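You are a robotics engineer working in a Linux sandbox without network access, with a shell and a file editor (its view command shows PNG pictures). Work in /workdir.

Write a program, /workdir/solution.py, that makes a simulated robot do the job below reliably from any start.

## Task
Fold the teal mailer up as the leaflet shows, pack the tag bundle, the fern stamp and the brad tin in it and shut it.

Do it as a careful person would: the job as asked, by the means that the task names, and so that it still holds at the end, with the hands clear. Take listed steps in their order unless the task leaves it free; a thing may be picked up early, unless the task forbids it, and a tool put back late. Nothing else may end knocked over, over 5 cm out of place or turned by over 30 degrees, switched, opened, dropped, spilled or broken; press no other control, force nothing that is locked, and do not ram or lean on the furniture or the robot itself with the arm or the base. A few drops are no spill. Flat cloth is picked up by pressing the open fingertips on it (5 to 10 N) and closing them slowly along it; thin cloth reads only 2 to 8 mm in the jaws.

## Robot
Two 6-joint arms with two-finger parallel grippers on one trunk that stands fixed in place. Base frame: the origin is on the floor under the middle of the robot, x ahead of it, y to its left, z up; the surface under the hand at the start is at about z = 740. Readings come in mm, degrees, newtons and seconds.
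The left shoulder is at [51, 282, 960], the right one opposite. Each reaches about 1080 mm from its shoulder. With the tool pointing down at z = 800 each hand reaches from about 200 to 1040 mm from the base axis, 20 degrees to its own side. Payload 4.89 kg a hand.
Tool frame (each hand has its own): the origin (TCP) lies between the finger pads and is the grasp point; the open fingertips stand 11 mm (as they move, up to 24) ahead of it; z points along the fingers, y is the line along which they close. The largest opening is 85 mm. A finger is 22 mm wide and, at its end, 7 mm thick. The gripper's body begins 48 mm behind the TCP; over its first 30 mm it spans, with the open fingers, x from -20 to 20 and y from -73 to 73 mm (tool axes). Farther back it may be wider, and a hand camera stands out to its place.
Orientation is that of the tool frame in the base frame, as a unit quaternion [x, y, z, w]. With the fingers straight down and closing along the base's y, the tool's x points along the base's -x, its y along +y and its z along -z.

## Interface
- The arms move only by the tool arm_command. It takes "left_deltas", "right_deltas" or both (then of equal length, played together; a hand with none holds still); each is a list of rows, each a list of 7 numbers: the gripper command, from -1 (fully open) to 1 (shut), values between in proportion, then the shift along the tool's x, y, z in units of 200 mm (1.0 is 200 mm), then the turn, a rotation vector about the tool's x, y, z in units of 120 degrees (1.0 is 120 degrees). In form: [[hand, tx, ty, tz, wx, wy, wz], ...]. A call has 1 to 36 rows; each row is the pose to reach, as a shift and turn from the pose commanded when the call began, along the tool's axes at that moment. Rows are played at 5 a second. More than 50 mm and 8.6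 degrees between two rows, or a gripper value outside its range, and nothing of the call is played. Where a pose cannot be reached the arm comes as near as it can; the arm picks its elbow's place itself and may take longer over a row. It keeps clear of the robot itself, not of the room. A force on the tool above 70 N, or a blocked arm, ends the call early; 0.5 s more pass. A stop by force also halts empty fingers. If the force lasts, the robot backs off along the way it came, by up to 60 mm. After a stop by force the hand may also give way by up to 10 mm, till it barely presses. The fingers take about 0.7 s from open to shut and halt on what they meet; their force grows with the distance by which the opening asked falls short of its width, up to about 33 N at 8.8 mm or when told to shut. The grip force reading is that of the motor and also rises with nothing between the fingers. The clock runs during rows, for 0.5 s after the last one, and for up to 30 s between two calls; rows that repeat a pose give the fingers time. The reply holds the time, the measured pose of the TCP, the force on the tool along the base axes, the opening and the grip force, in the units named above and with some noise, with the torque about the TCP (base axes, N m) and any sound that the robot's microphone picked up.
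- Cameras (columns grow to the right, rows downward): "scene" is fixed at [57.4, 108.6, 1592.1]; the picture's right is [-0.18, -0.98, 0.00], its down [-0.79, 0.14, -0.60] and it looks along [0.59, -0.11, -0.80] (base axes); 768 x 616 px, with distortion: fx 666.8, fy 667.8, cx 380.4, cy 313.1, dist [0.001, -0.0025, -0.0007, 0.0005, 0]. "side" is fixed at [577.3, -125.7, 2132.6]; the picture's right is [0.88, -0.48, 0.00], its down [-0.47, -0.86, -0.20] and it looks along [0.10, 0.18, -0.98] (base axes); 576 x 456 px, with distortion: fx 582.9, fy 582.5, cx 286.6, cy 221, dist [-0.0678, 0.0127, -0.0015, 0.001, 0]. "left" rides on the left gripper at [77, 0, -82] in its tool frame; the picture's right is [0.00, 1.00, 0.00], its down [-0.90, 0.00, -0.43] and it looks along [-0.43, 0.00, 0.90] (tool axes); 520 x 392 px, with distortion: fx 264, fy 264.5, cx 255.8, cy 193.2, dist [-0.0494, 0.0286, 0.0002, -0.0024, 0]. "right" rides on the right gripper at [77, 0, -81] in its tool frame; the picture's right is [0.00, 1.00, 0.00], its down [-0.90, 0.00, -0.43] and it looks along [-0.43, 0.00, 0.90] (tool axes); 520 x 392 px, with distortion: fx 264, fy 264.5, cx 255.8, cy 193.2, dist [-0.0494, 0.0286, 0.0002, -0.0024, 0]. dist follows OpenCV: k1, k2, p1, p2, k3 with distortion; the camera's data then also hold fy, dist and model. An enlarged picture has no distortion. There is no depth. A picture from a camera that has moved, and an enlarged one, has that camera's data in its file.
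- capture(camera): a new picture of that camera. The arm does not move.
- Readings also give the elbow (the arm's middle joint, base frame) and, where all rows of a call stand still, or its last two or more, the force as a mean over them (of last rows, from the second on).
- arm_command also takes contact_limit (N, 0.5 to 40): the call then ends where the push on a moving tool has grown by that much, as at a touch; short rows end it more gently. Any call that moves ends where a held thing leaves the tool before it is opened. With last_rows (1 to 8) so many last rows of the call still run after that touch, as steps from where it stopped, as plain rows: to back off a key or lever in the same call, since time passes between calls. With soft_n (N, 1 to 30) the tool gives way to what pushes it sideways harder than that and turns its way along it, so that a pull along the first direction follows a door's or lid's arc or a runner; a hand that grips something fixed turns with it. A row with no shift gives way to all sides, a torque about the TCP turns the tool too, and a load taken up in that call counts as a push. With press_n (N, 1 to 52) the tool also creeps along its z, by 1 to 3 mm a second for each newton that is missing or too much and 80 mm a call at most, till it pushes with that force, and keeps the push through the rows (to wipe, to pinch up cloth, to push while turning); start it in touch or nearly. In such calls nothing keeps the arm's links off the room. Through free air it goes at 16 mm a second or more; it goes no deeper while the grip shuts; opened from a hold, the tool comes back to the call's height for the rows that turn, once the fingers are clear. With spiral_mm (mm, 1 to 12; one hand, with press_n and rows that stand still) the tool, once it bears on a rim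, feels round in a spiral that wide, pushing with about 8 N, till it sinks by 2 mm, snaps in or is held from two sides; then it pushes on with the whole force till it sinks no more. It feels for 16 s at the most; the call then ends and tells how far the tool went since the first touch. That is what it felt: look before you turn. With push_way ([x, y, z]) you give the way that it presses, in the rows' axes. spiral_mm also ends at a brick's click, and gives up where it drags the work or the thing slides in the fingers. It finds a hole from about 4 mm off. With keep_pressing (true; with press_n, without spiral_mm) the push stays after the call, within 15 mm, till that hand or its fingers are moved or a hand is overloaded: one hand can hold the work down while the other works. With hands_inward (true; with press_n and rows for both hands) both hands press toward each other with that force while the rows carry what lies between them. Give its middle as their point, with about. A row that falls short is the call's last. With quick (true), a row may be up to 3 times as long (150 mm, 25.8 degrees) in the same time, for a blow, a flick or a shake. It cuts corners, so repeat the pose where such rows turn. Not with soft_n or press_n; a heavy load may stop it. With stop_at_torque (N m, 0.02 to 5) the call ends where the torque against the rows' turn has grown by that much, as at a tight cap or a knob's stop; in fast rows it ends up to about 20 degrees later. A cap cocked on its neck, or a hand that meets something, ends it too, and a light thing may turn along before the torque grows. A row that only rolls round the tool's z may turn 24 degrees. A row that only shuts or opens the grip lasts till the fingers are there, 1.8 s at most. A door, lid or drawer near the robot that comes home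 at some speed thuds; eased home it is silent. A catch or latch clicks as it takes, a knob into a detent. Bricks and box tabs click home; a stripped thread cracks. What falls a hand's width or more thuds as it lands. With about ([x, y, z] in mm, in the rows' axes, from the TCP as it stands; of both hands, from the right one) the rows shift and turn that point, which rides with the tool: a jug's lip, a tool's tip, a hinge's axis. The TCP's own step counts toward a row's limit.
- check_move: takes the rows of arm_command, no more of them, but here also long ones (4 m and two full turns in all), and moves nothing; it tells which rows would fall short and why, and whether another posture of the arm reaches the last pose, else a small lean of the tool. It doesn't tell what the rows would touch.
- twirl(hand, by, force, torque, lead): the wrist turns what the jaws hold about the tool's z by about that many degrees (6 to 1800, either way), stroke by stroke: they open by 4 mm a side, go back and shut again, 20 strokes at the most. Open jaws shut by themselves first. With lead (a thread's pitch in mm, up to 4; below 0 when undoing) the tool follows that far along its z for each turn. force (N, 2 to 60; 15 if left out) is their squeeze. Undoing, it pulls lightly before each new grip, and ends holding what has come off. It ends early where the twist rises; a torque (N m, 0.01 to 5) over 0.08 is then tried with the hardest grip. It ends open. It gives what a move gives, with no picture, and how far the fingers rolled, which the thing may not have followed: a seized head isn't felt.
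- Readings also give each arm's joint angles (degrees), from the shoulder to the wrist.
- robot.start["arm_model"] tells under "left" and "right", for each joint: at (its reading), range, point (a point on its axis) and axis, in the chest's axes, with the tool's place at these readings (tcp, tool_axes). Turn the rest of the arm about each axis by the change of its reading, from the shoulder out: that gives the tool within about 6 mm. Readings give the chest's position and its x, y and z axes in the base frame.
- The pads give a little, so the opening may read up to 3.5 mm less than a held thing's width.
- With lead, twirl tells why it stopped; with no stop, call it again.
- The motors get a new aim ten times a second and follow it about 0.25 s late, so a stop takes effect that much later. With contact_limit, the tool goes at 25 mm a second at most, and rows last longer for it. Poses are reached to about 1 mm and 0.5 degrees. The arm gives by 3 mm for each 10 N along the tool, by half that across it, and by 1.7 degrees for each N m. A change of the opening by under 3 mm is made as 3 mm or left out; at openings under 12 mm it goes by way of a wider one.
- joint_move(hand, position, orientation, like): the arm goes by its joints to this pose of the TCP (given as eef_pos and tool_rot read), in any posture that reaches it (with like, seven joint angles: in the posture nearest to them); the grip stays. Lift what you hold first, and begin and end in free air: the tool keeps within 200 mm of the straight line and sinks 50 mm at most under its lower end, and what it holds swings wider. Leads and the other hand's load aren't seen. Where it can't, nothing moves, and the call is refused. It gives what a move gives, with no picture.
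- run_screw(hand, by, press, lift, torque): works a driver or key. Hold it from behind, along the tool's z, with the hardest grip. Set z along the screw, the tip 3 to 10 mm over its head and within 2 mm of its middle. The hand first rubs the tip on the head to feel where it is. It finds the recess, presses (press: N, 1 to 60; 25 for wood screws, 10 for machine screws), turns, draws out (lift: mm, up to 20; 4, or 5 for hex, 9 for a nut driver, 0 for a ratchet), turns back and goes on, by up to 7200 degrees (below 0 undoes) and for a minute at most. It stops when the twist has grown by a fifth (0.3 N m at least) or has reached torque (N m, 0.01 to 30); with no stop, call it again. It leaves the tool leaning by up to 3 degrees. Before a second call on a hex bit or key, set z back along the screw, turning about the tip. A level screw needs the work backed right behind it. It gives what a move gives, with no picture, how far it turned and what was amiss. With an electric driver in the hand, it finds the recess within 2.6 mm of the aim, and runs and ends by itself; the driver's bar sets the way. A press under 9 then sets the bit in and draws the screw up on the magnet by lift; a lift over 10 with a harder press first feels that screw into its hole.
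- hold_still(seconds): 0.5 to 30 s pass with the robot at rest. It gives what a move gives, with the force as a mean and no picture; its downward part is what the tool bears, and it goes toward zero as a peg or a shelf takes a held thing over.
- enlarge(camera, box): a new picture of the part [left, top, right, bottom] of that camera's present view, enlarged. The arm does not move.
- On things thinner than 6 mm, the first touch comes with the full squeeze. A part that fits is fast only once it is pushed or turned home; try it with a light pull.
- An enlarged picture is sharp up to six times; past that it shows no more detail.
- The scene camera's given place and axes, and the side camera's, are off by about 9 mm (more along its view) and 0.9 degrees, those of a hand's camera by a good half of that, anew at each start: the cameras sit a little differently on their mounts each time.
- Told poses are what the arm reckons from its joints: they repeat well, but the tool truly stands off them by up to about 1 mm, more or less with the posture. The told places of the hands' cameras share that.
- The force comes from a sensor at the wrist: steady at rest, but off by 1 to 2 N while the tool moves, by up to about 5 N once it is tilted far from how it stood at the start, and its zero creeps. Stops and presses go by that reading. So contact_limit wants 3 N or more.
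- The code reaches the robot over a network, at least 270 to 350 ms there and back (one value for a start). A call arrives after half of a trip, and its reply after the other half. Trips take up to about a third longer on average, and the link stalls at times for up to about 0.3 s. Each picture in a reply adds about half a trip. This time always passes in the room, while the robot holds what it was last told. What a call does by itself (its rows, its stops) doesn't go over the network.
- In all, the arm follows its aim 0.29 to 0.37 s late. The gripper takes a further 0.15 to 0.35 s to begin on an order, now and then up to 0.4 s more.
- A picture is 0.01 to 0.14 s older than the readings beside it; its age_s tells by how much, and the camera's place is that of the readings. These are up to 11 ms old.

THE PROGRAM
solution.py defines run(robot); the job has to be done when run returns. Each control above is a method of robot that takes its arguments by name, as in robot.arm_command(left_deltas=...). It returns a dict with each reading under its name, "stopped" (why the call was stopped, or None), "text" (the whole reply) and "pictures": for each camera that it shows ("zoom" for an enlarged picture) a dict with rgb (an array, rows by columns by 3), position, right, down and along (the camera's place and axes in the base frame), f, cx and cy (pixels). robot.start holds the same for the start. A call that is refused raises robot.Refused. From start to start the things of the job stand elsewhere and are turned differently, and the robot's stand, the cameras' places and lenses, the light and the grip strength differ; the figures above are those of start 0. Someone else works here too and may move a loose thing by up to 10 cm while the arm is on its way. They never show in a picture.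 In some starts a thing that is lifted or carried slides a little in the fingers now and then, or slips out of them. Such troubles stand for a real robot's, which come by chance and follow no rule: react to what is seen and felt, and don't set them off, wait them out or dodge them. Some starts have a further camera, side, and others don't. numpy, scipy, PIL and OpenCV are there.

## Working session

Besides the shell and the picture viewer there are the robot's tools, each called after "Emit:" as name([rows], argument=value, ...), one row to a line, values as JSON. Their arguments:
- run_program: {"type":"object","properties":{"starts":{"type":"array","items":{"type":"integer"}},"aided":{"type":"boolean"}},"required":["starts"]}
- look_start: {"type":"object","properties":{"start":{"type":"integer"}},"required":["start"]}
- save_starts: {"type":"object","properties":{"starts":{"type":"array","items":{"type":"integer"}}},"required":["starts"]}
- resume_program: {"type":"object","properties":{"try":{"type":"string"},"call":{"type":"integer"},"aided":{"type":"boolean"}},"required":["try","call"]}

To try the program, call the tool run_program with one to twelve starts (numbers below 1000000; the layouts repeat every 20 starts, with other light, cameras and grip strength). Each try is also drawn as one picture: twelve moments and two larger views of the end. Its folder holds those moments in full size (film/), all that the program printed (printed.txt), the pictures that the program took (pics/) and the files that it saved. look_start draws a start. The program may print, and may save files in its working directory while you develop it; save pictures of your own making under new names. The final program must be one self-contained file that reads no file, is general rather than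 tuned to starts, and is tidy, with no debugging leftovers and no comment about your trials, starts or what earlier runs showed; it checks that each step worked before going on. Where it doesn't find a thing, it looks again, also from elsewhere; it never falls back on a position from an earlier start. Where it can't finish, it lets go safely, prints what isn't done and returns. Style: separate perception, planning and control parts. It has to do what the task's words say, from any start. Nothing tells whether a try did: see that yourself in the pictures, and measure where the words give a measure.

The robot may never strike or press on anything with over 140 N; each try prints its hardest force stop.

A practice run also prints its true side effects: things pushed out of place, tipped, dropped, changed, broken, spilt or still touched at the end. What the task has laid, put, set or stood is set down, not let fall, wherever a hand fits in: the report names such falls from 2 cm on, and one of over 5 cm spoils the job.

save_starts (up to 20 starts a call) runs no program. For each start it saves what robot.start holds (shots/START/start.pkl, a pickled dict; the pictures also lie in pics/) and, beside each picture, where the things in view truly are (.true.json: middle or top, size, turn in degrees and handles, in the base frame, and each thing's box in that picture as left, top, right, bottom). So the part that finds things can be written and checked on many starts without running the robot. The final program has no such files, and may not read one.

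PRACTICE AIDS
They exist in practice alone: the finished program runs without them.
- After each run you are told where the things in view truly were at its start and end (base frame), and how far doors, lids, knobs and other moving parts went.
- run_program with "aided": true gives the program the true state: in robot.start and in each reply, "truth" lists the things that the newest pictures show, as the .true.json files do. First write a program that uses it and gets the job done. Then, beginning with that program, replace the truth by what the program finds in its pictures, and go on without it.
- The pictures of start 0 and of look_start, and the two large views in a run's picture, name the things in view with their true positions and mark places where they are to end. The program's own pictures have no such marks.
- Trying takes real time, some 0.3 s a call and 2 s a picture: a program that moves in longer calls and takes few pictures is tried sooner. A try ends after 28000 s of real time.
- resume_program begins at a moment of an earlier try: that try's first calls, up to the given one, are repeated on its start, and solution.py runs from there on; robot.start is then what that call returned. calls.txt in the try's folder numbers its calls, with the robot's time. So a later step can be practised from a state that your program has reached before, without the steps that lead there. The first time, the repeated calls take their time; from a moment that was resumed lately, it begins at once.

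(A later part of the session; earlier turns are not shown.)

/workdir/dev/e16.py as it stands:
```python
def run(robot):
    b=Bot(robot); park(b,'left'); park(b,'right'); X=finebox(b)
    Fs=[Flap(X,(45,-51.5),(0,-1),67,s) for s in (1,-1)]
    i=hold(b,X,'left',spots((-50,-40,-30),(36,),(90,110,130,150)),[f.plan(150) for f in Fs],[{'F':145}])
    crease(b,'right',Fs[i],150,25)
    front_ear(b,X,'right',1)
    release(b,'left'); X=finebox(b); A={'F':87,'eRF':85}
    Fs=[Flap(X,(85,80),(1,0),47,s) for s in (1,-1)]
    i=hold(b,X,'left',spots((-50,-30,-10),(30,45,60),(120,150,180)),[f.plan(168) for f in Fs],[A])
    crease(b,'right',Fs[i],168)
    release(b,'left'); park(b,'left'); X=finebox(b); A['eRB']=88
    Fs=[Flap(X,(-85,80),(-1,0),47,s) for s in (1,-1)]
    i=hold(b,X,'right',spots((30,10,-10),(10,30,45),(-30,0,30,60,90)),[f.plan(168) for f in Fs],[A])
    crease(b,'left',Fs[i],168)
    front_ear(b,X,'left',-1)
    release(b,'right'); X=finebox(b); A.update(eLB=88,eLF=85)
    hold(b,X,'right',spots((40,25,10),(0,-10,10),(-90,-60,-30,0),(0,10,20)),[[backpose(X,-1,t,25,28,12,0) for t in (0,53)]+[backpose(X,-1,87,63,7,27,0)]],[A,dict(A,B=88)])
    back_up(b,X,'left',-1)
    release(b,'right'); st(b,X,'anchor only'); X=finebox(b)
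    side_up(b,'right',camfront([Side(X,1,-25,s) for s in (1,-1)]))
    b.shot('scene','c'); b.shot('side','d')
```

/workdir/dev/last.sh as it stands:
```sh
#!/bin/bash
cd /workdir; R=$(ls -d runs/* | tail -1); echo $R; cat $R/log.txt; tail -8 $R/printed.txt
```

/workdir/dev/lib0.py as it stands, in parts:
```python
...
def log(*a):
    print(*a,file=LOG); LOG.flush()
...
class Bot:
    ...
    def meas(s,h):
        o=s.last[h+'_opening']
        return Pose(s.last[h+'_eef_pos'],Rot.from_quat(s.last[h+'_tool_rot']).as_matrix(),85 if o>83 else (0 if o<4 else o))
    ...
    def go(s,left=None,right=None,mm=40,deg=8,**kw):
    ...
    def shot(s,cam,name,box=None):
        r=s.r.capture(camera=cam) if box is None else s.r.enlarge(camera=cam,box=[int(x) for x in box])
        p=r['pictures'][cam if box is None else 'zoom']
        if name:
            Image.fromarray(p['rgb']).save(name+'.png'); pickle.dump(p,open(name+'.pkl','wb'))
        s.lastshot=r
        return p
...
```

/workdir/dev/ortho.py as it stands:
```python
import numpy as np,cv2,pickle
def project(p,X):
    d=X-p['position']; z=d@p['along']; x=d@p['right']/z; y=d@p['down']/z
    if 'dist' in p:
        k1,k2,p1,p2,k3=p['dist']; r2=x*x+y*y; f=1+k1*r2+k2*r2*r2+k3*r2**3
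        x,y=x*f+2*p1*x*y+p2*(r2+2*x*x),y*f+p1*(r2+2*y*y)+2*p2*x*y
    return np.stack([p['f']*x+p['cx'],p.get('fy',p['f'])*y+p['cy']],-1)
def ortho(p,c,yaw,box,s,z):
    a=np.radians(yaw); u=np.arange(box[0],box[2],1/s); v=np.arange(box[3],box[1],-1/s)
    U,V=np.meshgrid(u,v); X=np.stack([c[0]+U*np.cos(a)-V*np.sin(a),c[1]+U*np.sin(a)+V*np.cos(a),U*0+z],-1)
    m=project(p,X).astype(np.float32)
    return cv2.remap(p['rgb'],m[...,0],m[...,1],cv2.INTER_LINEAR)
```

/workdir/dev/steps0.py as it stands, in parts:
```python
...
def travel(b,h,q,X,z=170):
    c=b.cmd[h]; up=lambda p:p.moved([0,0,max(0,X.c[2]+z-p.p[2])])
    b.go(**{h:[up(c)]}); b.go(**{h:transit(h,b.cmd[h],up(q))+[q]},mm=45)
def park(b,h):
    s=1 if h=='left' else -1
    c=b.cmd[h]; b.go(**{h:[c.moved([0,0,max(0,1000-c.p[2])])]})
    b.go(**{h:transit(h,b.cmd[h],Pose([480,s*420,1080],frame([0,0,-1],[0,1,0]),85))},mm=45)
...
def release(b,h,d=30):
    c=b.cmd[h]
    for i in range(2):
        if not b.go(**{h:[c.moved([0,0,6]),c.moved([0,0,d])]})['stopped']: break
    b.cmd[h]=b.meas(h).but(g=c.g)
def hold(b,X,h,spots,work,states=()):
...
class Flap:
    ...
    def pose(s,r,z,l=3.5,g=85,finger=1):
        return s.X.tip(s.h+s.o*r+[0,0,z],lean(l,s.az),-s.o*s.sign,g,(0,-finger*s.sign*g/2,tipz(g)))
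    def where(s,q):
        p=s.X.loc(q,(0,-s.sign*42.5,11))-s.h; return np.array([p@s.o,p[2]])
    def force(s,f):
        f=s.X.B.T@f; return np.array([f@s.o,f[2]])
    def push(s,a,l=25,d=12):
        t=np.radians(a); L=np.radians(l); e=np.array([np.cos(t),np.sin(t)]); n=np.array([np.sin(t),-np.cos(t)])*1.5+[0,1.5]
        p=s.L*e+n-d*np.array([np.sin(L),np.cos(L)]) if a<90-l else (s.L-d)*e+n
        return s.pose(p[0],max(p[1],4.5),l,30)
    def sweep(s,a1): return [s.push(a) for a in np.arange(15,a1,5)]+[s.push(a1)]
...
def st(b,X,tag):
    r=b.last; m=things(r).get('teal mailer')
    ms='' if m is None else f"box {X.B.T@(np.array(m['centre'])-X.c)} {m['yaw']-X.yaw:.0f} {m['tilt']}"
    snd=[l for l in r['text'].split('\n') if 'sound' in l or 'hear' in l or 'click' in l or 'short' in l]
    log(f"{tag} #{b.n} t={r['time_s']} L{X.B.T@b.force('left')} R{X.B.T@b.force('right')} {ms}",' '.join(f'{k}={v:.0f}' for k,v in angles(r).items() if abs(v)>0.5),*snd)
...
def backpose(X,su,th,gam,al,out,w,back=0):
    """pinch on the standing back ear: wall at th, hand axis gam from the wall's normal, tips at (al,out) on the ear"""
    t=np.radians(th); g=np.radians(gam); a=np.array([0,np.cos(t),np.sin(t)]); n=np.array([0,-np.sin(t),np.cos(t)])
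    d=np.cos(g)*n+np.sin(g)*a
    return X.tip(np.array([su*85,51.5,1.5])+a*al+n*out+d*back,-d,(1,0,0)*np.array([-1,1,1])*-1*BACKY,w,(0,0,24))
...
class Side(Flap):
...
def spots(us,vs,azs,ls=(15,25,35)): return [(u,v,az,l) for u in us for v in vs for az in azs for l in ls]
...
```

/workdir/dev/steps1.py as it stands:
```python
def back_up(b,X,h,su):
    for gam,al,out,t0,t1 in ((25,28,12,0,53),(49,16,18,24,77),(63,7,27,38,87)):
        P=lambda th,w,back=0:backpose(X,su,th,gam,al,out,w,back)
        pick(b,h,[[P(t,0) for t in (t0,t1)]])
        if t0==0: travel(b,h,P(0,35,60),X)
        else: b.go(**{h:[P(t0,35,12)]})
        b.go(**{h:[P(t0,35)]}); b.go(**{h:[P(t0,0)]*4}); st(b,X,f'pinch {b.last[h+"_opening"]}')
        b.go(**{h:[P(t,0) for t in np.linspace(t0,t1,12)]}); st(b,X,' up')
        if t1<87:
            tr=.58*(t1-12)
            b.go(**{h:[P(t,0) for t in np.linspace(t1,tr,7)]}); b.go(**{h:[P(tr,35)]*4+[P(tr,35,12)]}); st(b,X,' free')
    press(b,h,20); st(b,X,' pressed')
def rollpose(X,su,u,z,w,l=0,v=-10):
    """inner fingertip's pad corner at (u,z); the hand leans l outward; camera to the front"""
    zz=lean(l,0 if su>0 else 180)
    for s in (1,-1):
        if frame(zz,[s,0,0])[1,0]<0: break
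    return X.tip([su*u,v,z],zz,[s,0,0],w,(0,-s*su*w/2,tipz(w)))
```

View /workdir/runs/024_start16/film.png

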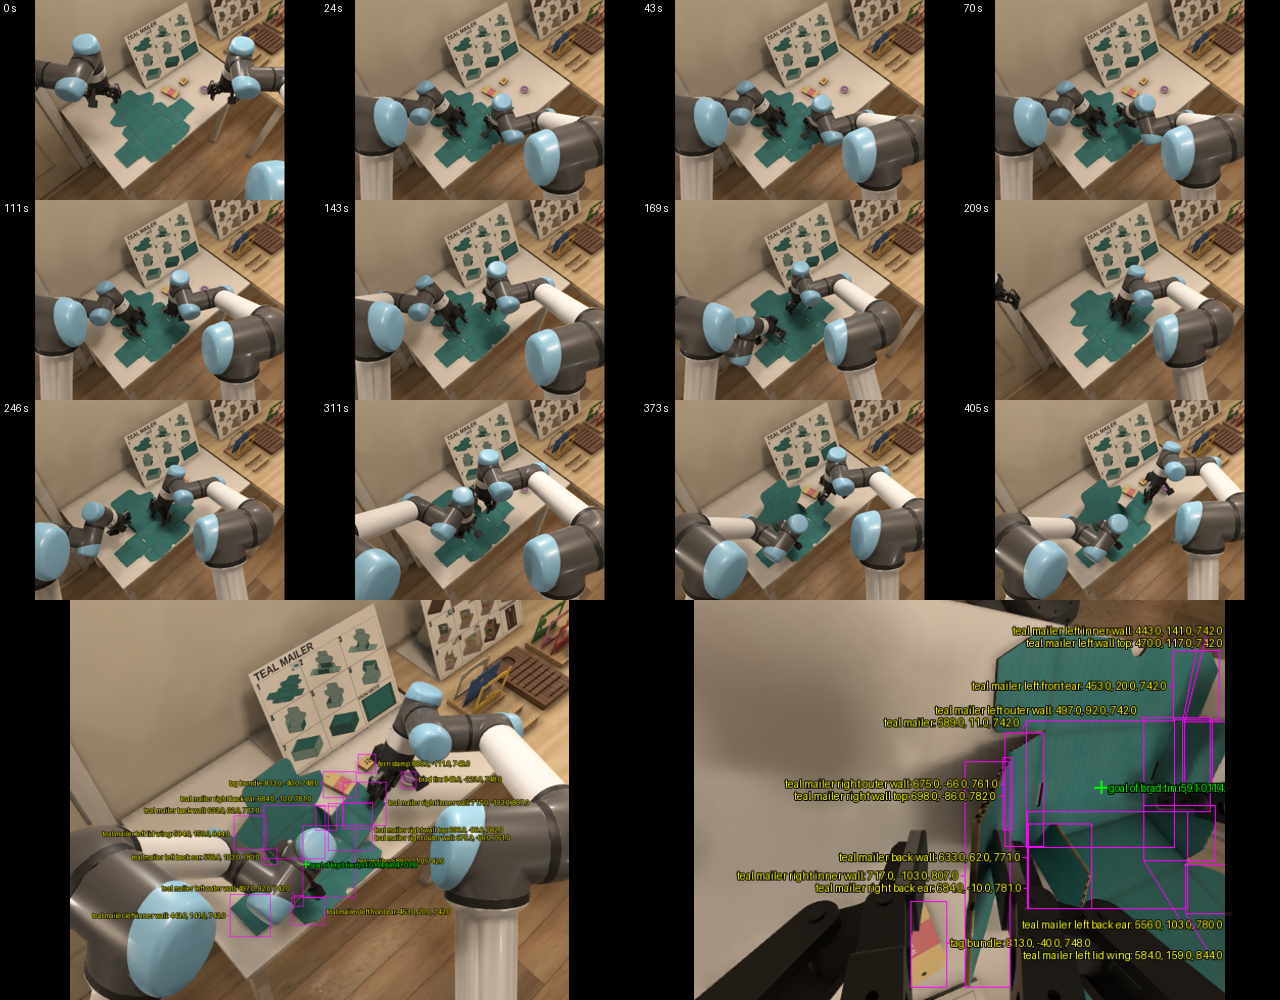

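```bash
cd /workdir/dev; cat >> steps1.py <<'EOF'
def edge_lift(b,h,F,push=8,top=42,soft=90):
    L=F.L; X=F.X
    b.go(**{h:[F.pose(L-9,8)]*3}); f0=F.force(b.force(h))
    b.go(**{h:[F.pose(L-9,4),F.pose(L-9,0.5),F.pose(L-9,0.5)]})
    f=F.force(b.force(h))-f0; zc=F.where(b.meas(h))[1]; zt=zc-2.3
    r=L-push/4
    b.go(**{h:[F.pose(L-9,7),F.pose(L+7,7),F.pose(L+7,zt),F.pose(L+4,zt),F.pose(L+1,zt),F.pose(L-1,zt),F.pose(r,zt),F.pose(r,zt),F.pose(r,zt)]})
    tr=f'zc={zc:.1f}{f}'
    for i in range(4):
        f=F.force(b.force(h))-f0; tr+=f' in{r:.1f}{f}'
        if f[0]>push-1.5: break
        r-=min(3,(push-f[0])/2.5); b.go(**{h:[F.pose(r,zt)]*3})
    t0=0; ok=True
    for a in (4,9,16,24,33,42):
        if a>top: break
        t=np.radians(a)
        b.go(**{h:[F.pose(r*np.cos(x),zt+r*np.sin(x)) for x in np.linspace(t0,t,3)]}); t0=t
        f=F.force(b.force(h))-f0; fr=f[0]*np.cos(t)+f[1]*np.sin(t)
        tr+=f' {a}:{r:.1f}{f}'
        if f[0]<1.0: ok=False; break
        if a<soft: r-=np.clip((push-fr)/3,-1,2)
    log(tr); st(b,X,'lifted')
    hh=r*np.sin(t0); b.go(**{h:[F.pose(L+10,hh),F.pose(L+12,6,25,30)]})
    return ok
EOF
python3 - <<'EOF'
s=open('e16.py').read()
a=s.index("    hold(b,X,'right',spots((40,25,10)"); b=s.index("    back_up(")
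s=s[:a]+"    park(b,'right')\n"+s[b:]
s=s.replace("release(b,'right'); st(b,X,'anchor only'); ","").replace("Side(X,1,-25,s)","Side(X,1,-5,s)")
open('e16.py','w').write(s)
EOF
./mk.sh lib0.py kin0.py model0.py steps0.py steps1.py e16.py
```

```text
(no output)
```

Emit:
run_program(starts=[16], aided=true)

```text
start 16: the program ran to its end; ended at 400 s after 151 calls; force stops 0; side effects: swap box is still touched; swap box left back ear is still touched; swap box left side is still touched; picture: runs/025_start16/film.png
truly, at the start (base frame, mm): teal mailer middle [587.0, 16.0, 741.0], turned -42.0 degrees; tag bundle middle [813.0, -40.0, 748.0], turned -119.0 degrees; teal mailer inside top [589.0, 19.0, 743.0], turned -42.0 degrees; fern stamp middle [889.0, -111.0, 748.0], turned -36.0 degrees; brad tin middle [840.0, -223.0, 748.0], turned -110.0 degrees; teal mailer right front ear middle [611.0, -118.0, 741.0], turned to -0.0 degrees (shut 90.0, open 0.0); teal mailer right inner wall middle [731.0, -114.0, 741.0], turned to -0.0 degrees (shut 90.0, open 0.0); teal mailer right wall top middle [705.0, -90.0, 741.0], turned to -0.0 degrees (shut 90.0, open 0.0); teal mailer left back ear middle [562.0, 150.0, 741.0], turned to 0.0 degrees (shut 90.0, open 0.0); teal mailer right outer wall middle [677.0, -66.0, 741.0], turned to -0.0 degrees (shut 90.0, open 0.0); teal mailer left inner wall middle [442.0, 146.0, 741.0], turned to -0.0 degrees (shut 90.0, open 0.0); teal mailer left wall top middle [469.0, 122.0, 741.0], turned to -0.0 degrees (shut 90.0, open 0.0); teal mailer left lid wing middle [623.0, 209.0, 741.0], turned to 0.0 degrees (shut 90.0, open 0.0); teal mailer left outer wall middle [496.0, 98.0, 741.0],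 turned to -0.0 degrees (shut 90.0, open 0.0); teal mailer front wall middle [530.0, -47.0, 741.0], turned to 0.0 degrees (shut 90.0, open 0.0); teal mailer back wall middle [644.0, 79.0, 741.0], turned to -0.0 degrees (shut 90.0, open 0.0)
truly, at the end (base frame, mm): teal mailer middle [596.0, 19.0, 742.0], turned -39.0 degrees; tag bundle middle [820.0, -35.0, 748.0], turned -121.0 degrees; teal mailer inside top [599.0, 23.0, 743.0], turned -39.0 degrees; fern stamp middle [889.0, -111.0, 748.0], turned -36.0 degrees; brad tin middle [840.0, -223.0, 748.0], turned -110.0 degrees; teal mailer right inner wall middle [729.0, -89.0, 808.0], turned to 6.6 degrees (shut 90.0, open 0.0); teal mailer left back ear middle [564.0, 115.0, 781.0], turned to 90.7 degrees (shut 90.0, open 0.0); teal mailer left outer wall middle [501.0, 97.0, 742.0], turned to 0.7 degrees (shut 90.0, open 0.0); teal mailer right wall top middle [709.0, -73.0, 782.0], turned to 6.4 degrees (shut 90.0, open 0.0); teal mailer left wall top middle [473.0, 120.0, 742.0], turned to -0.1 degrees (shut 90.0, open 0.0); teal mailer left front ear middle [460.0, 23.0, 747.0], turned to 0.0 degrees (shut 90.0, open 0.0); teal mailer back wall middle [642.0, 76.0, 768.0], turned to 51.4 degrees (shut 90.0, open 0.0); teal mailer right outer wall middle [686.0, -54.0, 761.0], turned to 34.3 degrees (shut 90.0, open 0.0); teal mailer left inner wall middle [445.0, 143.0, 743.0], turned to -0.0 degrees (shut 90.0, open 0.0); teal mailer left lid wing middle [596.0, 180.0, 833.0], turned to 0.1 degrees (shut 90.0, open 0.0); teal mailer front wall middle [543.0, -46.0, 748.0], turned to 10.6 degrees (shut 90.0, open 0.0)
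truly, parts that move: teal mailer right front ear turns from 90 (shut) to 0 (open) degrees: -0 at the start, -0 to -0 on the way, -0 at the end; teal mailer right inner wall turns from 90 (shut) to 0 (open) degrees: -0 at the start, -0 to 21.4 on the way, 6.6 at the end; teal mailer right wall top turns from 90 (shut) to 0 (open) degrees: -0 at the start, -0 to 21.2 on the way, 6.4 at the end; teal mailer left back ear turns from 90 (shut) to 0 (open) degrees: 0 at the start, 0 to 168.7 on the way, 90.7 at the end; teal mailer right outer wall turns from 90 (shut) to 0 (open) degrees: -0 at the start, -0 to 84.6 on the way, 34.3 at the end; teal mailer left inner wall turns from 90 (shut) to 0 (open) degrees: -0 at the start, -0 to -0 on the way, -0 at the end; teal mailer left wall top turns from 90 (shut) to 0 (open) degrees: -0 at the start, -0.1 to -0 on the way, -0.1 at the end; teal mailer left lid wing turns from 90 (shut) to 0 (open) degrees: 0 at the start, 0 to 0.1 on the way, 0.1 at the end
```

```bash
cd /workdir/dev; ./last.sh | grep -v "^ ear [0-9]\|^ dwelt\|^fork\|^ over\|^ rest" | cut -c1-200 | tail -42
```

```text
lifted #26 t=53.8 L[-1.4 -2.8 28.5] R[ 0.1 -0.6  0.1] box [1.8 7.  1. ] 3 0 F=11
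zc=0.6[-0.2  0.3] in65.0[19.8  1.9] 4:65.0[18.2 -7. ] 9:66.0[ 0.3 -1.1]
lifted #32 t=65.9 L[-1.9 -3.3 28.8] R[-0.2 -0.7 -1.2] box [1.8 7.  1. ] 3 0 F=11
 free #36 t=104.3 L[-1.9 -1.5 26.7] R[-1.4 -0.3 -0.4] box [2.5 6.2 1. ] 3 0 F=11
pick right [ 60 -99]
 ear free #49 t=145.7 L[-2.  -2.9 26.5] R[0.  0.  0.4] box [3.2 6.9 1. ] 3 0 F=11
STOP stopped in row 2 (left hand): the held thing left the tool; the commanded pose is now the measured one
box [593.4  19. ] -38.94 5
hold left (np.float64(58.460971698666285), 0, (-50, 60, 180, 35, -1))
zc=2.7[0.5 4.1] in45.0[5.4 0.5] in44.0[7.3 0.1] 4:44.0[ 7.6 -0.1] 9:43.8[7.2 0.3] 16:43.5[7.1 0.8] 24:43.2[7.  1.5] 33:42.9[6.4 2.2] 42:42.4[6.5 3.2]
lifted #67 t=181.7 L[ 0.8 -0.9 27.9] R[ 6.8 -0.9  3.2] box [-0.3 -0.3  1. ] -0 0 eRB=41
 free #70 t=195.5 L[ 0.4 -0.8 28.1] R[ 0.3 -0.7 -1.2] box [-0.3 -0.3  1. ] -0 0 eRB=90
STOP stopped in row 2 (left hand): the held thing left the tool; the commanded pose is now the measured one
box [593.4  19.1] -38.95 4
hold right (np.float64(36.45582832657266), 0, (30, 30, 0, 25, -1))
zc=2.7[0.2 4.9] in45.0[4.3 0.7] in43.5[7.  1.6] 4:43.5[6.8 0.9] 9:43.1[6.5 0.7] 16:42.7[8.8 1. ] 24:42.9[8.  1.6] 33:42.9[7.  2.7] 42:42.7[6.5 4.3]
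lifted #90 t=242.5 L[-6.3  0.7  4. ] R[-2.  -5.  28.2] box [1.4 1.  1. ] -0 0 F=11 eLB=40 eRB=90
 free #93 t=255.7 L[ 1.1 -0.  -0.1] R[-0.8 -3.  27.9] box [1.4 1.  1. ] -0 0 F=11 eLB=89 eRB=90
pick left [15.5 -3.6]
 ear free #107 t=308.5 L[-0.1 -0.1 -0.4] R[-3.  -2.  28.3] box [1.4 1.  1. ] -0 0 F=11 eLB=89 eRB=90
STOP stopped in row 2 (right hand): the held thing left the tool; the commanded pose is now the measured one
box [595.   18.8] -38.94 5
pick left [60]
pinch 2.9 #116 t=328.4 L[ 0.8 -2.2  0.8] R[ 0.8 -0.   0.2] box [-0.1  0.2  2. ] -0 0 F=11 eLB=90 eRB=90
 up #117 t=331.8 L[-1.8  1.9  1.6] R[0.6 0.  0.2] box [0.7 0.8 2. ] 1 1 F=11 B=51 eLB=90 eRB=90
 free #119 t=336.7 L[-0.1 -0.3 -0.3] R[ 0.9 -0.4  0.7] box [ 0.3  4.4 20. ] -0 20 F=11 B=20 eLB=89 eRB=90
pick left [60]
pinch 2.9 #122 t=342.0 L[ 0.3 -2.2  0.2] R[ 1.  -0.2  0.4] box [ 0.3  4.4 20. ] -0 20 F=11 B=20 eLB=90 eRB=90
 up #123 t=345.3 L[-0.8  2.8  1.3] R[ 0.8 -0.4  0.3] box [0.7 0.8 2. ] -0 1 F=11 B=51 eLB=90 eRB=90
 free #125 t=350.5 L[ 0.2 -1.5  0.1] R[ 1.3 -0.4  0.6] box [ 0.5  5.8 21. ] -0 22 F=11 B=21 eLB=89 eRB=90
pick left [60]
pinch 2.9 #128 t=355.5 L[ 1.  -2.   0.7] R[ 0.9 -0.   0.5] box [ 0.5  5.8 21. ] -0 22 F=11 B=21 eLB=90 eRB=90
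 up #129 t=358.9 L[-1.1  1.9  0.6] R[0.6 0.2 0.2] box [0.  1.6 2. ] 1 1 F=11 B=48 eLB=90 eRB=90
 pressed #130 t=361.1 L[-4.6 -0.7 19.9] R[ 0.7 -0.1  0.3] box [0.  1.6 2. ] 1 0 F=11 B=50 eLB=91 eRB=90
box [596.2  19.6] -38.38 5
zc=2.7[-0.3  2.9] in67.7[ 8.9 -0.1] 4:67.7[ 8.4 -0.6] 9:68.7[ 6.8 -0.2] 16:69.4[ 5.1 -0.2] 24:69.4[5.2 0.1] 33:69.4[4.2 0.8] 42:69.4[3.5 0.4]
lifted #143 t=383.6 L[-4.9 -0.1 19.2] R[ 4.6 -0.2  1.2] box [-0.4  0.2  1. ] -1 0 B=51 eLB=91 eRB=90 tR=21 iR=21
 raise 20 #145 t=388.4 L[-5.  -0.4 19.3] R[ 2.5 -0.2 -1.3] box [-0.4  0.2  2. ] -1 0 F=11 B=51 eLB=91 oL=1 oR=10 tR=14 iR=14
 raise 40 #146 t=391.4 L[-5.   0.5 19.2] R[ 2.7  0.2 -0.6] box [-0.4  0.2  3. ] -1 1 B=51 eLB=91 eRB=90 oL=1 oR=32 tR=18 iR=17
 raise 60 #147 t=393.6 L[-4.3  0.  18.9] R[ 2.  -0.3 -0.6] box [-0.4  0.2  2. ] -1 0 B=51 eLB=91 eRB=90 oL=1 oR=58 tR=17 iR=16
 raise 80 #148 t=395.7 L[-3.9  0.5 19. ] R[ 2.4 -0.8  0.4] box [-0.4  0.2  1. ] -1 0 B=51 eLB=91 eRB=90 oL=1 oR=85 tR=15 iR=15
 free #149 t=398.6 L[-2.5  0.7 19.3] R[ 0.4 -0.8 -0.8] box [ 0.2 -0.6  2. ] -1 0 F=11 B=51 eLB=91 oL=1 oR=34 tR=6 iR=7
```

```bash
cd /workdir/dev; ./last.sh | cut -c1-220 | head -8; python3 - <<'EOF'
import pickle,numpy as np,cv2,json,sys
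sys.path.insert(0,'/workdir/dev')
from ortho import *
from PIL import Image
C={0:(528,232,-49),1:(518,246,-53),2:(543,150,-21),3:(648,160,-68),4:(337,-216,-63),5:(534,199,-8),6:(490,84,-64),7:(448,-138,-54),8:(588,190,-33),9:(570,216,-26),10:(554,30,-35),11:(513,149,-22),12:(544,195,-36),13:(580,102,-42),14:(449,206,-28),15:(658,119,46),16:(587,16,-42),17:(719,170,-99),18:(414,156,-40),19:(579,223,-44)}
ims=[]
for n,(x,y,a) in C.items():
    s=pickle.load(open(f'/workdir/shots/{n}/start.pkl','rb'))
    im=ortho(s['pictures']['side'],(x,y),a,(-400,-280,560,480),0.4,740).copy()
    cv2.putText(im,str(n),(4,20),0,.7,(255,255,0),2)
    # robot base direction
    r=np.radians(a); o=np.array([-x*np.cos(r)-y*np.sin(r), x*np.sin(r)-y*np.cos(r)])
    o=o/np.linalg.norm(o)*250
    cv2.arrowedLine(im,(160,192),(int(160+o[0]*.4),int(192-o[1]*.4)),(255,0,0),1)
    ims.append(im)
Image.fromarray(np.vstack([np.hstack(ims[i:i+5]) for i in range(0,20,5)])).save('/workdir/tmp/o.png')
EOF
```

```text
runs/025_start16
box [587.  16.] -42.0 1
hold left (np.float64(52.78014773617805), 0, (-50, 36, 110, 35, -1))
zc=2.7[0.5 3.3] in65.0[3.7 0.3] in63.3[6.9 0.8] 4:63.3[ 5.8 -0.6] 9:62.5[ 8.  -0.9] 16:62.5[ 8.3 -0.8] 24:62.4[ 7.1 -1.3] 33:61.7[7.8 0.4] 42:61.3[0.3 0.2]
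lifted #20 t=41.2 L[-1.  -2.4 29.1] R[-0.1 -0.5  0. ] box [0.8 2.1 1. ] 1 0 F=9
zc=0.7[-0.  -0.1] in65.0[21.3  1.9] 4:65.0[19.3 -7. ] 9:66.0[0.8 0.1]
lifted #26 t=53.8 L[-1.4 -2.8 28.5] R[ 0.1 -0.6  0.1] box [1.8 7.  1. ] 3 0 F=11
zc=0.6[-0.2  0.3] in65.0[19.8  1.9] 4:65.0[18.2 -7. ] 9:66.0[ 0.3 -1.1]
```

View /workdir/tmp/o.png

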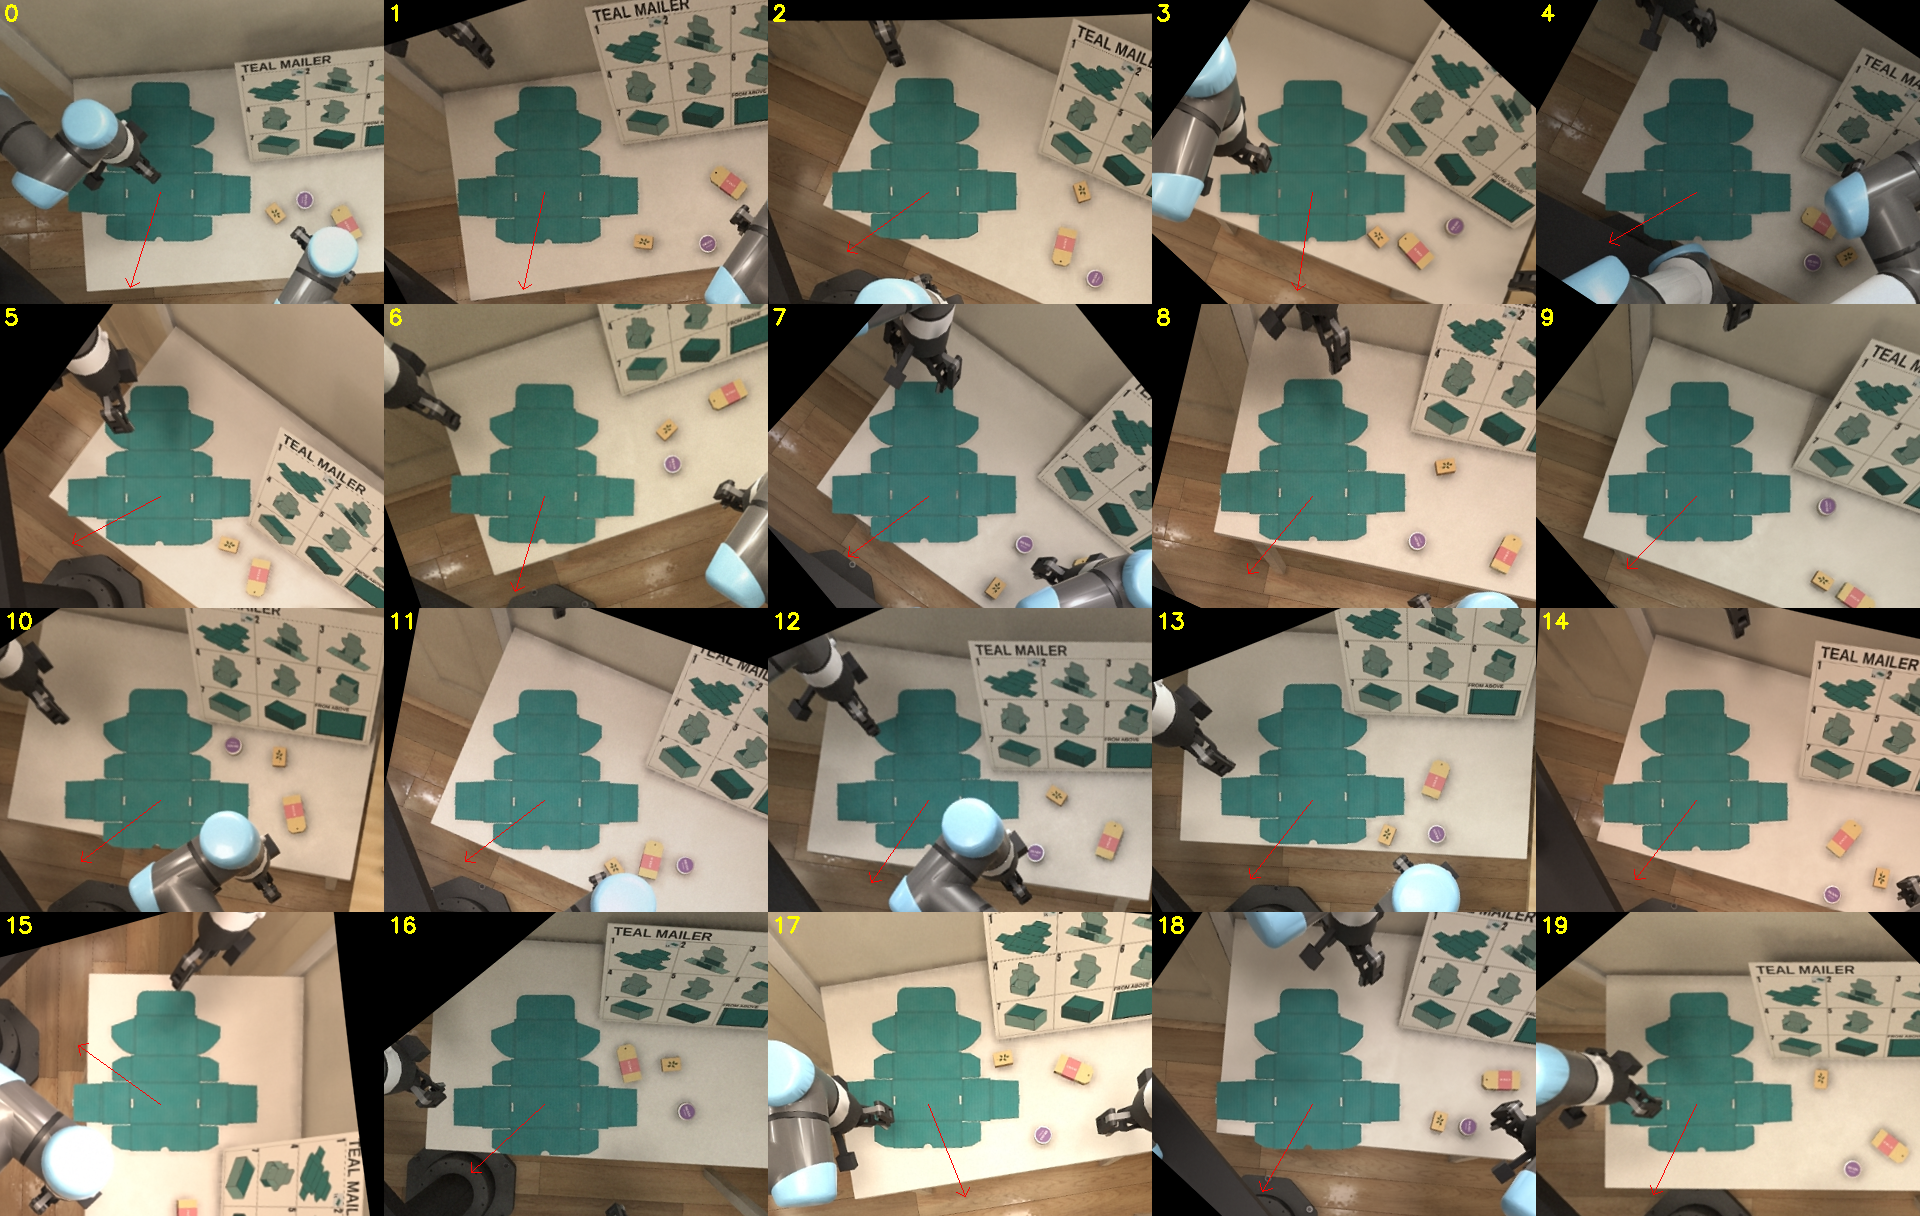

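```bash
cd /workdir/dev; python3 - <<'EOF'
s=open('steps1.py').read()
s=s.replace("if f[0]<1.0: ok=False; break","if f[0]<1.0: ok=a>(24 if L>60 else 33); break")
open('steps1.py','w').write(s)
s=open('e16.py').read()
s=s.replace("    park(b,'right')\n    back_up(b,X,'left',-1)\n","""    hold(b,X,'right',[(135,0,0,20),(135,0,0,10)],[[backpose(X,-1,t,25,28,12,0) for t in (0,53)]+[backpose(X,-1,87,63,7,27,0)]],[A,dict(A,B=88),dict(A,B=50)])
    back_up(b,X,'left',-1)
    release(b,'right'); st(b,X,'anchor only'); """).replace("st(b,X,'anchor only');     X","st(b,X,'anchor only'); X")
open('e16.py','w').write(s)
EOF
cat >> steps1.py <<'EOF'
def crease(b,h,F,a1,dwell=0,push=8):
    travel(b,h,F.pose(F.L-9,12),F.X)
    edge_lift(b,h,F,push,33 if F.L>60 else 42)
    st(b,F.X,' rest')
    b.go(**{h:F.sweep(a1)}); st(b,F.X,' over')
    if dwell: b.last=b.r.hold_still(seconds=dwell); b.n+=1; st(b,F.X,' dwelt')
    b.go(**{h:[F.push(a) for a in np.arange(a1,65,-8)]+[F.pose(F.L*.6+8,F.L+15,25,30)]}); st(b,F.X,' free')
EOF
./mk.sh lib0.py kin0.py model0.py steps0.py steps1.py e16.py; tail -6 e16.py
```

```text
    release(b,'right'); X=finebox(b); A.update(eLB=88,eLF=85)
    hold(b,X,'right',[(135,0,0,20),(135,0,0,10)],[[backpose(X,-1,t,25,28,12,0) for t in (0,53)]+[backpose(X,-1,87,63,7,27,0)]],[A,dict(A,B=88),dict(A,B=50)])
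    back_up(b,X,'left',-1)
    release(b,'right'); st(b,X,'anchor only'); X=finebox(b)
    side_up(b,'right',camfront([Side(X,1,-5,s) for s in (1,-1)]))
    b.shot('scene','c'); b.shot('side','d')
```

Emit:
run_program(starts=[16], aided=true)

```text
start 16: the program ran to its end; ended at 379 s after 140 calls; force stops 0; side effects: swap box left back ear is still touched; picture: runs/026_start16/film.png
truly, at the start (base frame, mm): teal mailer middle [587.0, 16.0, 741.0], turned -42.0 degrees; tag bundle middle [813.0, -40.0, 748.0], turned -119.0 degrees; teal mailer inside top [589.0, 19.0, 743.0], turned -42.0 degrees; fern stamp middle [889.0, -111.0, 748.0], turned -36.0 degrees; brad tin middle [840.0, -223.0, 748.0], turned -110.0 degrees; teal mailer right front ear middle [611.0, -118.0, 741.0], turned to -0.0 degrees (shut 90.0, open 0.0); teal mailer right inner wall middle [731.0, -114.0, 741.0], turned to -0.0 degrees (shut 90.0, open 0.0); teal mailer right wall top middle [705.0, -90.0, 741.0], turned to -0.0 degrees (shut 90.0, open 0.0); teal mailer left back ear middle [562.0, 150.0, 741.0], turned to 0.0 degrees (shut 90.0, open 0.0); teal mailer right outer wall middle [677.0, -66.0, 741.0], turned to -0.0 degrees (shut 90.0, open 0.0); teal mailer left inner wall middle [442.0, 146.0, 741.0], turned to -0.0 degrees (shut 90.0, open 0.0); teal mailer left wall top middle [469.0, 122.0, 741.0], turned to -0.0 degrees (shut 90.0, open 0.0); teal mailer left lid wing middle [623.0, 209.0, 741.0], turned to 0.0 degrees (shut 90.0, open 0.0); teal mailer left outer wall middle [496.0, 98.0, 741.0], turned to -0.0 degrees (shut 90.0, open 0.0); teal mailer front wall middle [530.0, -47.0, 741.0], turned to 0.0 degrees (shut 90.0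, open 0.0); teal mailer back wall middle [644.0, 79.0, 741.0], turned to -0.0 degrees (shut 90.0, open 0.0)
truly, at the end (base frame, mm): teal mailer middle [587.0, 15.0, 742.0], turned -43.0 degrees; tag bundle middle [813.0, -40.0, 748.0], turned -119.0 degrees; teal mailer inside top [590.0, 18.0, 743.0], turned -43.0 degrees; fern stamp middle [889.0, -111.0, 748.0], turned -36.0 degrees; brad tin middle [840.0, -223.0, 748.0], turned -110.0 degrees; teal mailer left back ear middle [549.0, 98.0, 776.0], turned to 91.2 degrees (shut 90.0, open 0.0); teal mailer right inner wall middle [714.0, -102.0, 806.0], turned to 8.0 degrees (shut 90.0, open 0.0); teal mailer left outer wall middle [498.0, 99.0, 742.0], turned to 0.5 degrees (shut 90.0, open 0.0); teal mailer right wall top middle [695.0, -85.0, 781.0], turned to 2.9 degrees (shut 90.0, open 0.0); teal mailer left wall top middle [471.0, 124.0, 742.0], turned to -0.1 degrees (shut 90.0, open 0.0); teal mailer back wall middle [626.0, 57.0, 775.0], turned to 81.6 degrees (shut 90.0, open 0.0); teal mailer left lid wing middle [560.0, 135.0, 857.0], turned to 0.1 degrees (shut 90.0, open 0.0); teal mailer right outer wall middle [672.0, -64.0, 761.0], turned to 33.7 degrees (shut 90.0, open 0.0); teal mailer left front ear middle [452.0, 28.0, 742.0], turned to 0.3 degrees (shut 90.0, open 0.0); teal mailer left inner wall middle [445.0, 148.0, 742.0], turned to -0.0 degrees (shut 90.0, open 0.0); teal mailer right lid wing middle [708.0, -4.0, 857.0], turned to 0.0 degrees (shut 90.0, open 0.0)
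truly, parts that move: teal mailer right front ear turns from 90 (shut) to 0 (open) degrees: -0 at the start, -0 to 0.1 on the way, 0.1 at the end; teal mailer right inner wall turns from 90 (shut) to 0 (open) degrees: -0 at the start, -0 to 24.3 on the way, 8 at the end; teal mailer right wall top turns from 90 (shut) to 0 (open) degrees: -0 at the start, -0 to 16.2 on the way, 2.9 at the end; teal mailer left back ear turns from 90 (shut) to 0 (open) degrees: 0 at the start, 0 to 169.1 on the way, 91.2 at the end; teal mailer right outer wall turns from 90 (shut) to 0 (open) degrees: -0 at the start, -0.1 to 85.4 on the way, 33.7 at the end; teal mailer left inner wall turns from 90 (shut) to 0 (open) degrees: -0 at the start, -0 to -0 on the way, -0 at the end; teal mailer left wall top turns from 90 (shut) to 0 (open) degrees: -0 at the start, -0.1 to -0 on the way, -0.1 at the end; teal mailer left lid wing turns from 90 (shut) to 0 (open) degrees: 0 at the start, 0 to 0.1 on the way, 0.1 at the end
```

```bash
cd /workdir/dev; ./last.sh | grep -v "^ ear [0-9]\|^ dwelt\|^fork\|^ over\|^STOP\|^box\|^pick" | cut -c1-200 | tail -42; tail -3 ../runs/026*/calls.txt | cut -c1-100
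```

```text
runs/026_start16
hold left (np.float64(52.78014773617805), 0, (-50, 36, 110, 35, -1))
zc=3.1[-0.1  3.3] in65.0[1.7 1.8] in62.5[4.1 4.3] in60.9[1.8 3.4] in58.5[2.9 3.1] 4:56.4[ 0.5 -0.7]
lifted #18 t=39.0 L[ 0.1 -5.8 27.6] R[-0.3 -0.8 -0.2] box [0. 0. 1.] 0 0 
 rest #19 t=41.4 L[ 0.2 -5.7 27.6] R[-1.4  0.2  0.3] box [0. 0. 1.] 0 0 
 free #22 t=77.4 L[-0.  -4.6 27.7] R[-1.1  0.1 -0.3] box [0. 0. 1.] 0 0 
 ear free #35 t=119.3 L[ 0.3 -5.  27.4] R[ 0.5 -0.7  0.4] box [0. 0. 1.] 0 0 
hold left (np.float64(58.46097169866627), 0, (-50, 60, 180, 35, -1))
zc=2.8[-0.5  3.5] in45.0[4.7 0.1] in43.7[8.3 0. ] 4:43.7[ 8.1 -0.4] 9:43.7[ 8.2 -0.8] 16:43.7[ 6.7 -1. ] 24:43.1[8.6 1.2] 33:43.2[6.9 2.9] 42:43.0[6.3 2.9]
lifted #53 t=154.5 L[-1.5 -1.  28.5] R[7.2 0.3 3.8] box [-0.  -0.3  1. ] 0 0 eRB=43
 rest #54 t=156.3 L[-2.7 -0.4 28.9] R[ 0.2 -0.5  0. ] box [-0.  -0.3  1. ] 0 0 eRB=17
 free #56 t=167.6 L[-1.5 -0.6 29.2] R[ 1.  -0.3 -0.7] box [-0.  -0.3  1. ] 0 0 eRB=90
hold right (np.float64(36.45582832657263), 0, (30, 30, 0, 25, -1))
zc=2.7[0.4 5.3] in45.0[7.4 0.5] 4:45.0[ 6.5 -0.2] 9:44.5[7.5 0.1] 16:44.3[8.3 0.6] 24:44.4[7.5 1.3] 33:44.1[6.8 2.8] 42:43.9[7.8 4.4]
lifted #75 t=212.8 L[-8.   1.8  4.7] R[-0.5 -4.5 26.6] box [0.6 0.2 1. ] 0 0 eLB=42 eRB=90
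 rest #76 t=214.8 L[ 1.1 -0.5  0.3] R[-0.2 -4.5 26.6] box [0.6 0.2 1. ] 0 0 eLB=16 eRB=90
 free #78 t=225.9 L[ 1.   0.1 -0.2] R[ 0.5 -4.3 26.5] box [0.6 0.2 1. ] 0 0 eLB=89 eRB=90
 ear free #92 t=277.9 L[-0.6  1.  -0.2] R[-0.3 -3.9 28.1] box [0.6 0.2 1. ] 0 0 eLB=89 eRB=90
hold right (np.float64(41.95609392187972), 0, (135, 0, 0, 20, 1))
pinch 2.9 #103 t=303.9 L[ 2.4 -2.5  0.2] R[-4.5 -3.7 28.4] box [0.3 0.3 2. ] 0 0 eLB=90 eRB=90 tR=1
 up #104 t=307.2 L[-0.1  3.1 -0.4] R[-4.5 -2.7 28.1] box [1.  0.9 2. ] 0 0 B=52 eLB=90 eRB=90 tR=1
 free #106 t=312.1 L[-0.3 -0.4 -0.4] R[-3.7 -3.5 27.9] box [0.3 0.3 1. ] 0 0 B=20 eLB=89 eRB=90 tR=1
pinch 2.9 #109 t=317.3 L[ 1.9 -2.9  0.7] R[-3.4 -3.5 28.1] box [0.3 0.3 2. ] 0 0 B=20 eLB=90 eRB=90 tR=1
 up #110 t=320.7 L[2.8 3.  0.5] R[-3.5 -2.5 27.9] box [1.  0.9 2. ] 0 0 B=73 eLB=90 eRB=90 tR=1
 free #112 t=325.7 L[ 0.9 -0.7  0.5] R[-2.6 -3.6 27.9] box [ 1.  -0.5  1. ] 0 0 B=31 eLB=89 eRB=90 tR=1
pinch 2.9 #115 t=330.8 L[ 3.4 -1.9  0.7] R[-2.2 -3.6 28.1] box [ 1.  -0.5  1. ] 0 0 B=30 eLB=89 eRB=90 tR=1
 up #116 t=334.2 L[0.2 3.3 2.2] R[-2.1 -2.8 27.8] box [1.7 0.2 1. ] 0 0 B=79 eLB=89 eRB=90 tR=1
 pressed #117 t=336.4 L[-2.   0.2 18.4] R[-1.4 -3.  27.6] box [1.7 0.2 1. ] 0 0 B=81 eLB=90 eRB=90 tR=1
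anchor only #119 t=339.1 L[-2.5 -0.9 19.9] R[ 0.7  0.1 -1.2] box [1.7 0.2 2. ] 0 0 B=81 eLB=90 eRB=90 tR=1
zc=2.4[0.8 6. ] in67.7[6.1 3.7] 4:67.7[7.8 0.1] 9:68.7[4.6 0.1] 16:68.7[5.5 0.9] 24:68.7[4.8 0.9] 33:68.7[5.7 2.2] 42:68.7[5.7 2.3]
lifted #132 t=364.0 L[-3.1  0.9 18.8] R[ 6.6 -2.1  2. ] box [-1.   0.2  2. ] 0 0 B=81 eLB=90 eRB=90 tR=16 iR=24
 rest #133 t=365.8 L[-4.6  1.  20.2] R[ 0.9 -1.  -0.1] box [-1.   0.2  2. ] 0 0 B=81 eLB=90 tR=2 iR=7
 raise 20 #134 t=367.9 L[-3.5  1.2 19.1] R[ 2.8 -1.1 -0.6] box [-1.   0.2  2. ] -1 0 B=81 eLB=91 eRB=90 oR=9 tR=11 iR=18
 raise 40 #135 t=370.1 L[-3.   0.8 19.1] R[ 2.1 -1.  -0.1] box [-1.   0.2  2. ] -1 0 B=81 eLB=91 oR=31 tR=14 iR=21
 raise 60 #136 t=372.4 L[-2.5  1.1 19. ] R[ 2.7 -0.7  0.2] box [-1.7 -0.5  2. ] -1 0 B=82 eLB=91 oR=58 tR=12 iR=18
 raise 80 #137 t=374.6 L[-2.3  0.8 18.8] R[ 1.6 -0.4  0.9] box [-1.1 -1.2  2. ] -1 0 B=82 eLB=91 oR=85 tR=11 iR=16
 free #138 t=377.4 L[-3.   0.9 19.6] R[ 1.3 -1.5 -0.1] box [-1.1 -1.2  2. ] -1 0 B=82 eLB=91 oR=34 tR=3 iR=8
138 377.4 s arm_command
139 377.7 s capture
140 378.5 s capture
```

```bash
cd /workdir/dev; python3 - <<'EOF'
s=open('steps1.py').read()
a=s.index("    b.go(**{h:[F.pose(L-9,8)]*3})"); b=s.index("    t0=0; ok=True")
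s=s[:a]+'''    b.go(**{h:[F.pose(L+6,7)]*3}); f0=F.force(b.force(h))
    z=-3.
    b.go(**{h:[F.pose(L+6,1),F.pose(L+6,z),F.pose(L+6,z)]}); 
    zt=F.where(b.meas(h))[1]; f=F.force(b.force(h))-f0
    z+=(f[1]-4.5)/2.5
    r=L-push/4
    b.go(**{h:[F.pose(L+6,z),F.pose(L+4,z),F.pose(L+1,z),F.pose(L-1,z),F.pose(r,z),F.pose(r,z),F.pose(r,zt-.5),F.pose(r,zt-.5)]})
    tr=f'zt={zt:.1f}'
    for i in range(4):
        f=F.force(b.force(h))-f0; tr+=f' in{r:.1f}{f}'
        if f[0]>push-1.5: break
        r-=min(3,(push-f[0])/2.5); b.go(**{h:[F.pose(r,z),F.pose(r,z),F.pose(r,zt-.5),F.pose(r,zt-.5)]})
'''+s[b:]
s=s.replace("travel(b,h,F.pose(F.L-9,12),F.X)","travel(b,h,F.pose(F.L+6,12),F.X)")
s=s.replace("((25,28,12,0,53),(49,16,18,24,77),(63,7,27,38,87))","((25,28,12,0,53),(46,16,18,21,75),(60,7,27,32,87))").replace("tr=.58*(t1-12)","tr=21 if t0==0 else 32")
open('steps1.py','w').write(s)
EOF
./mk.sh lib0.py kin0.py model0.py steps0.py steps1.py e16.py
```

```text
(no output)
```

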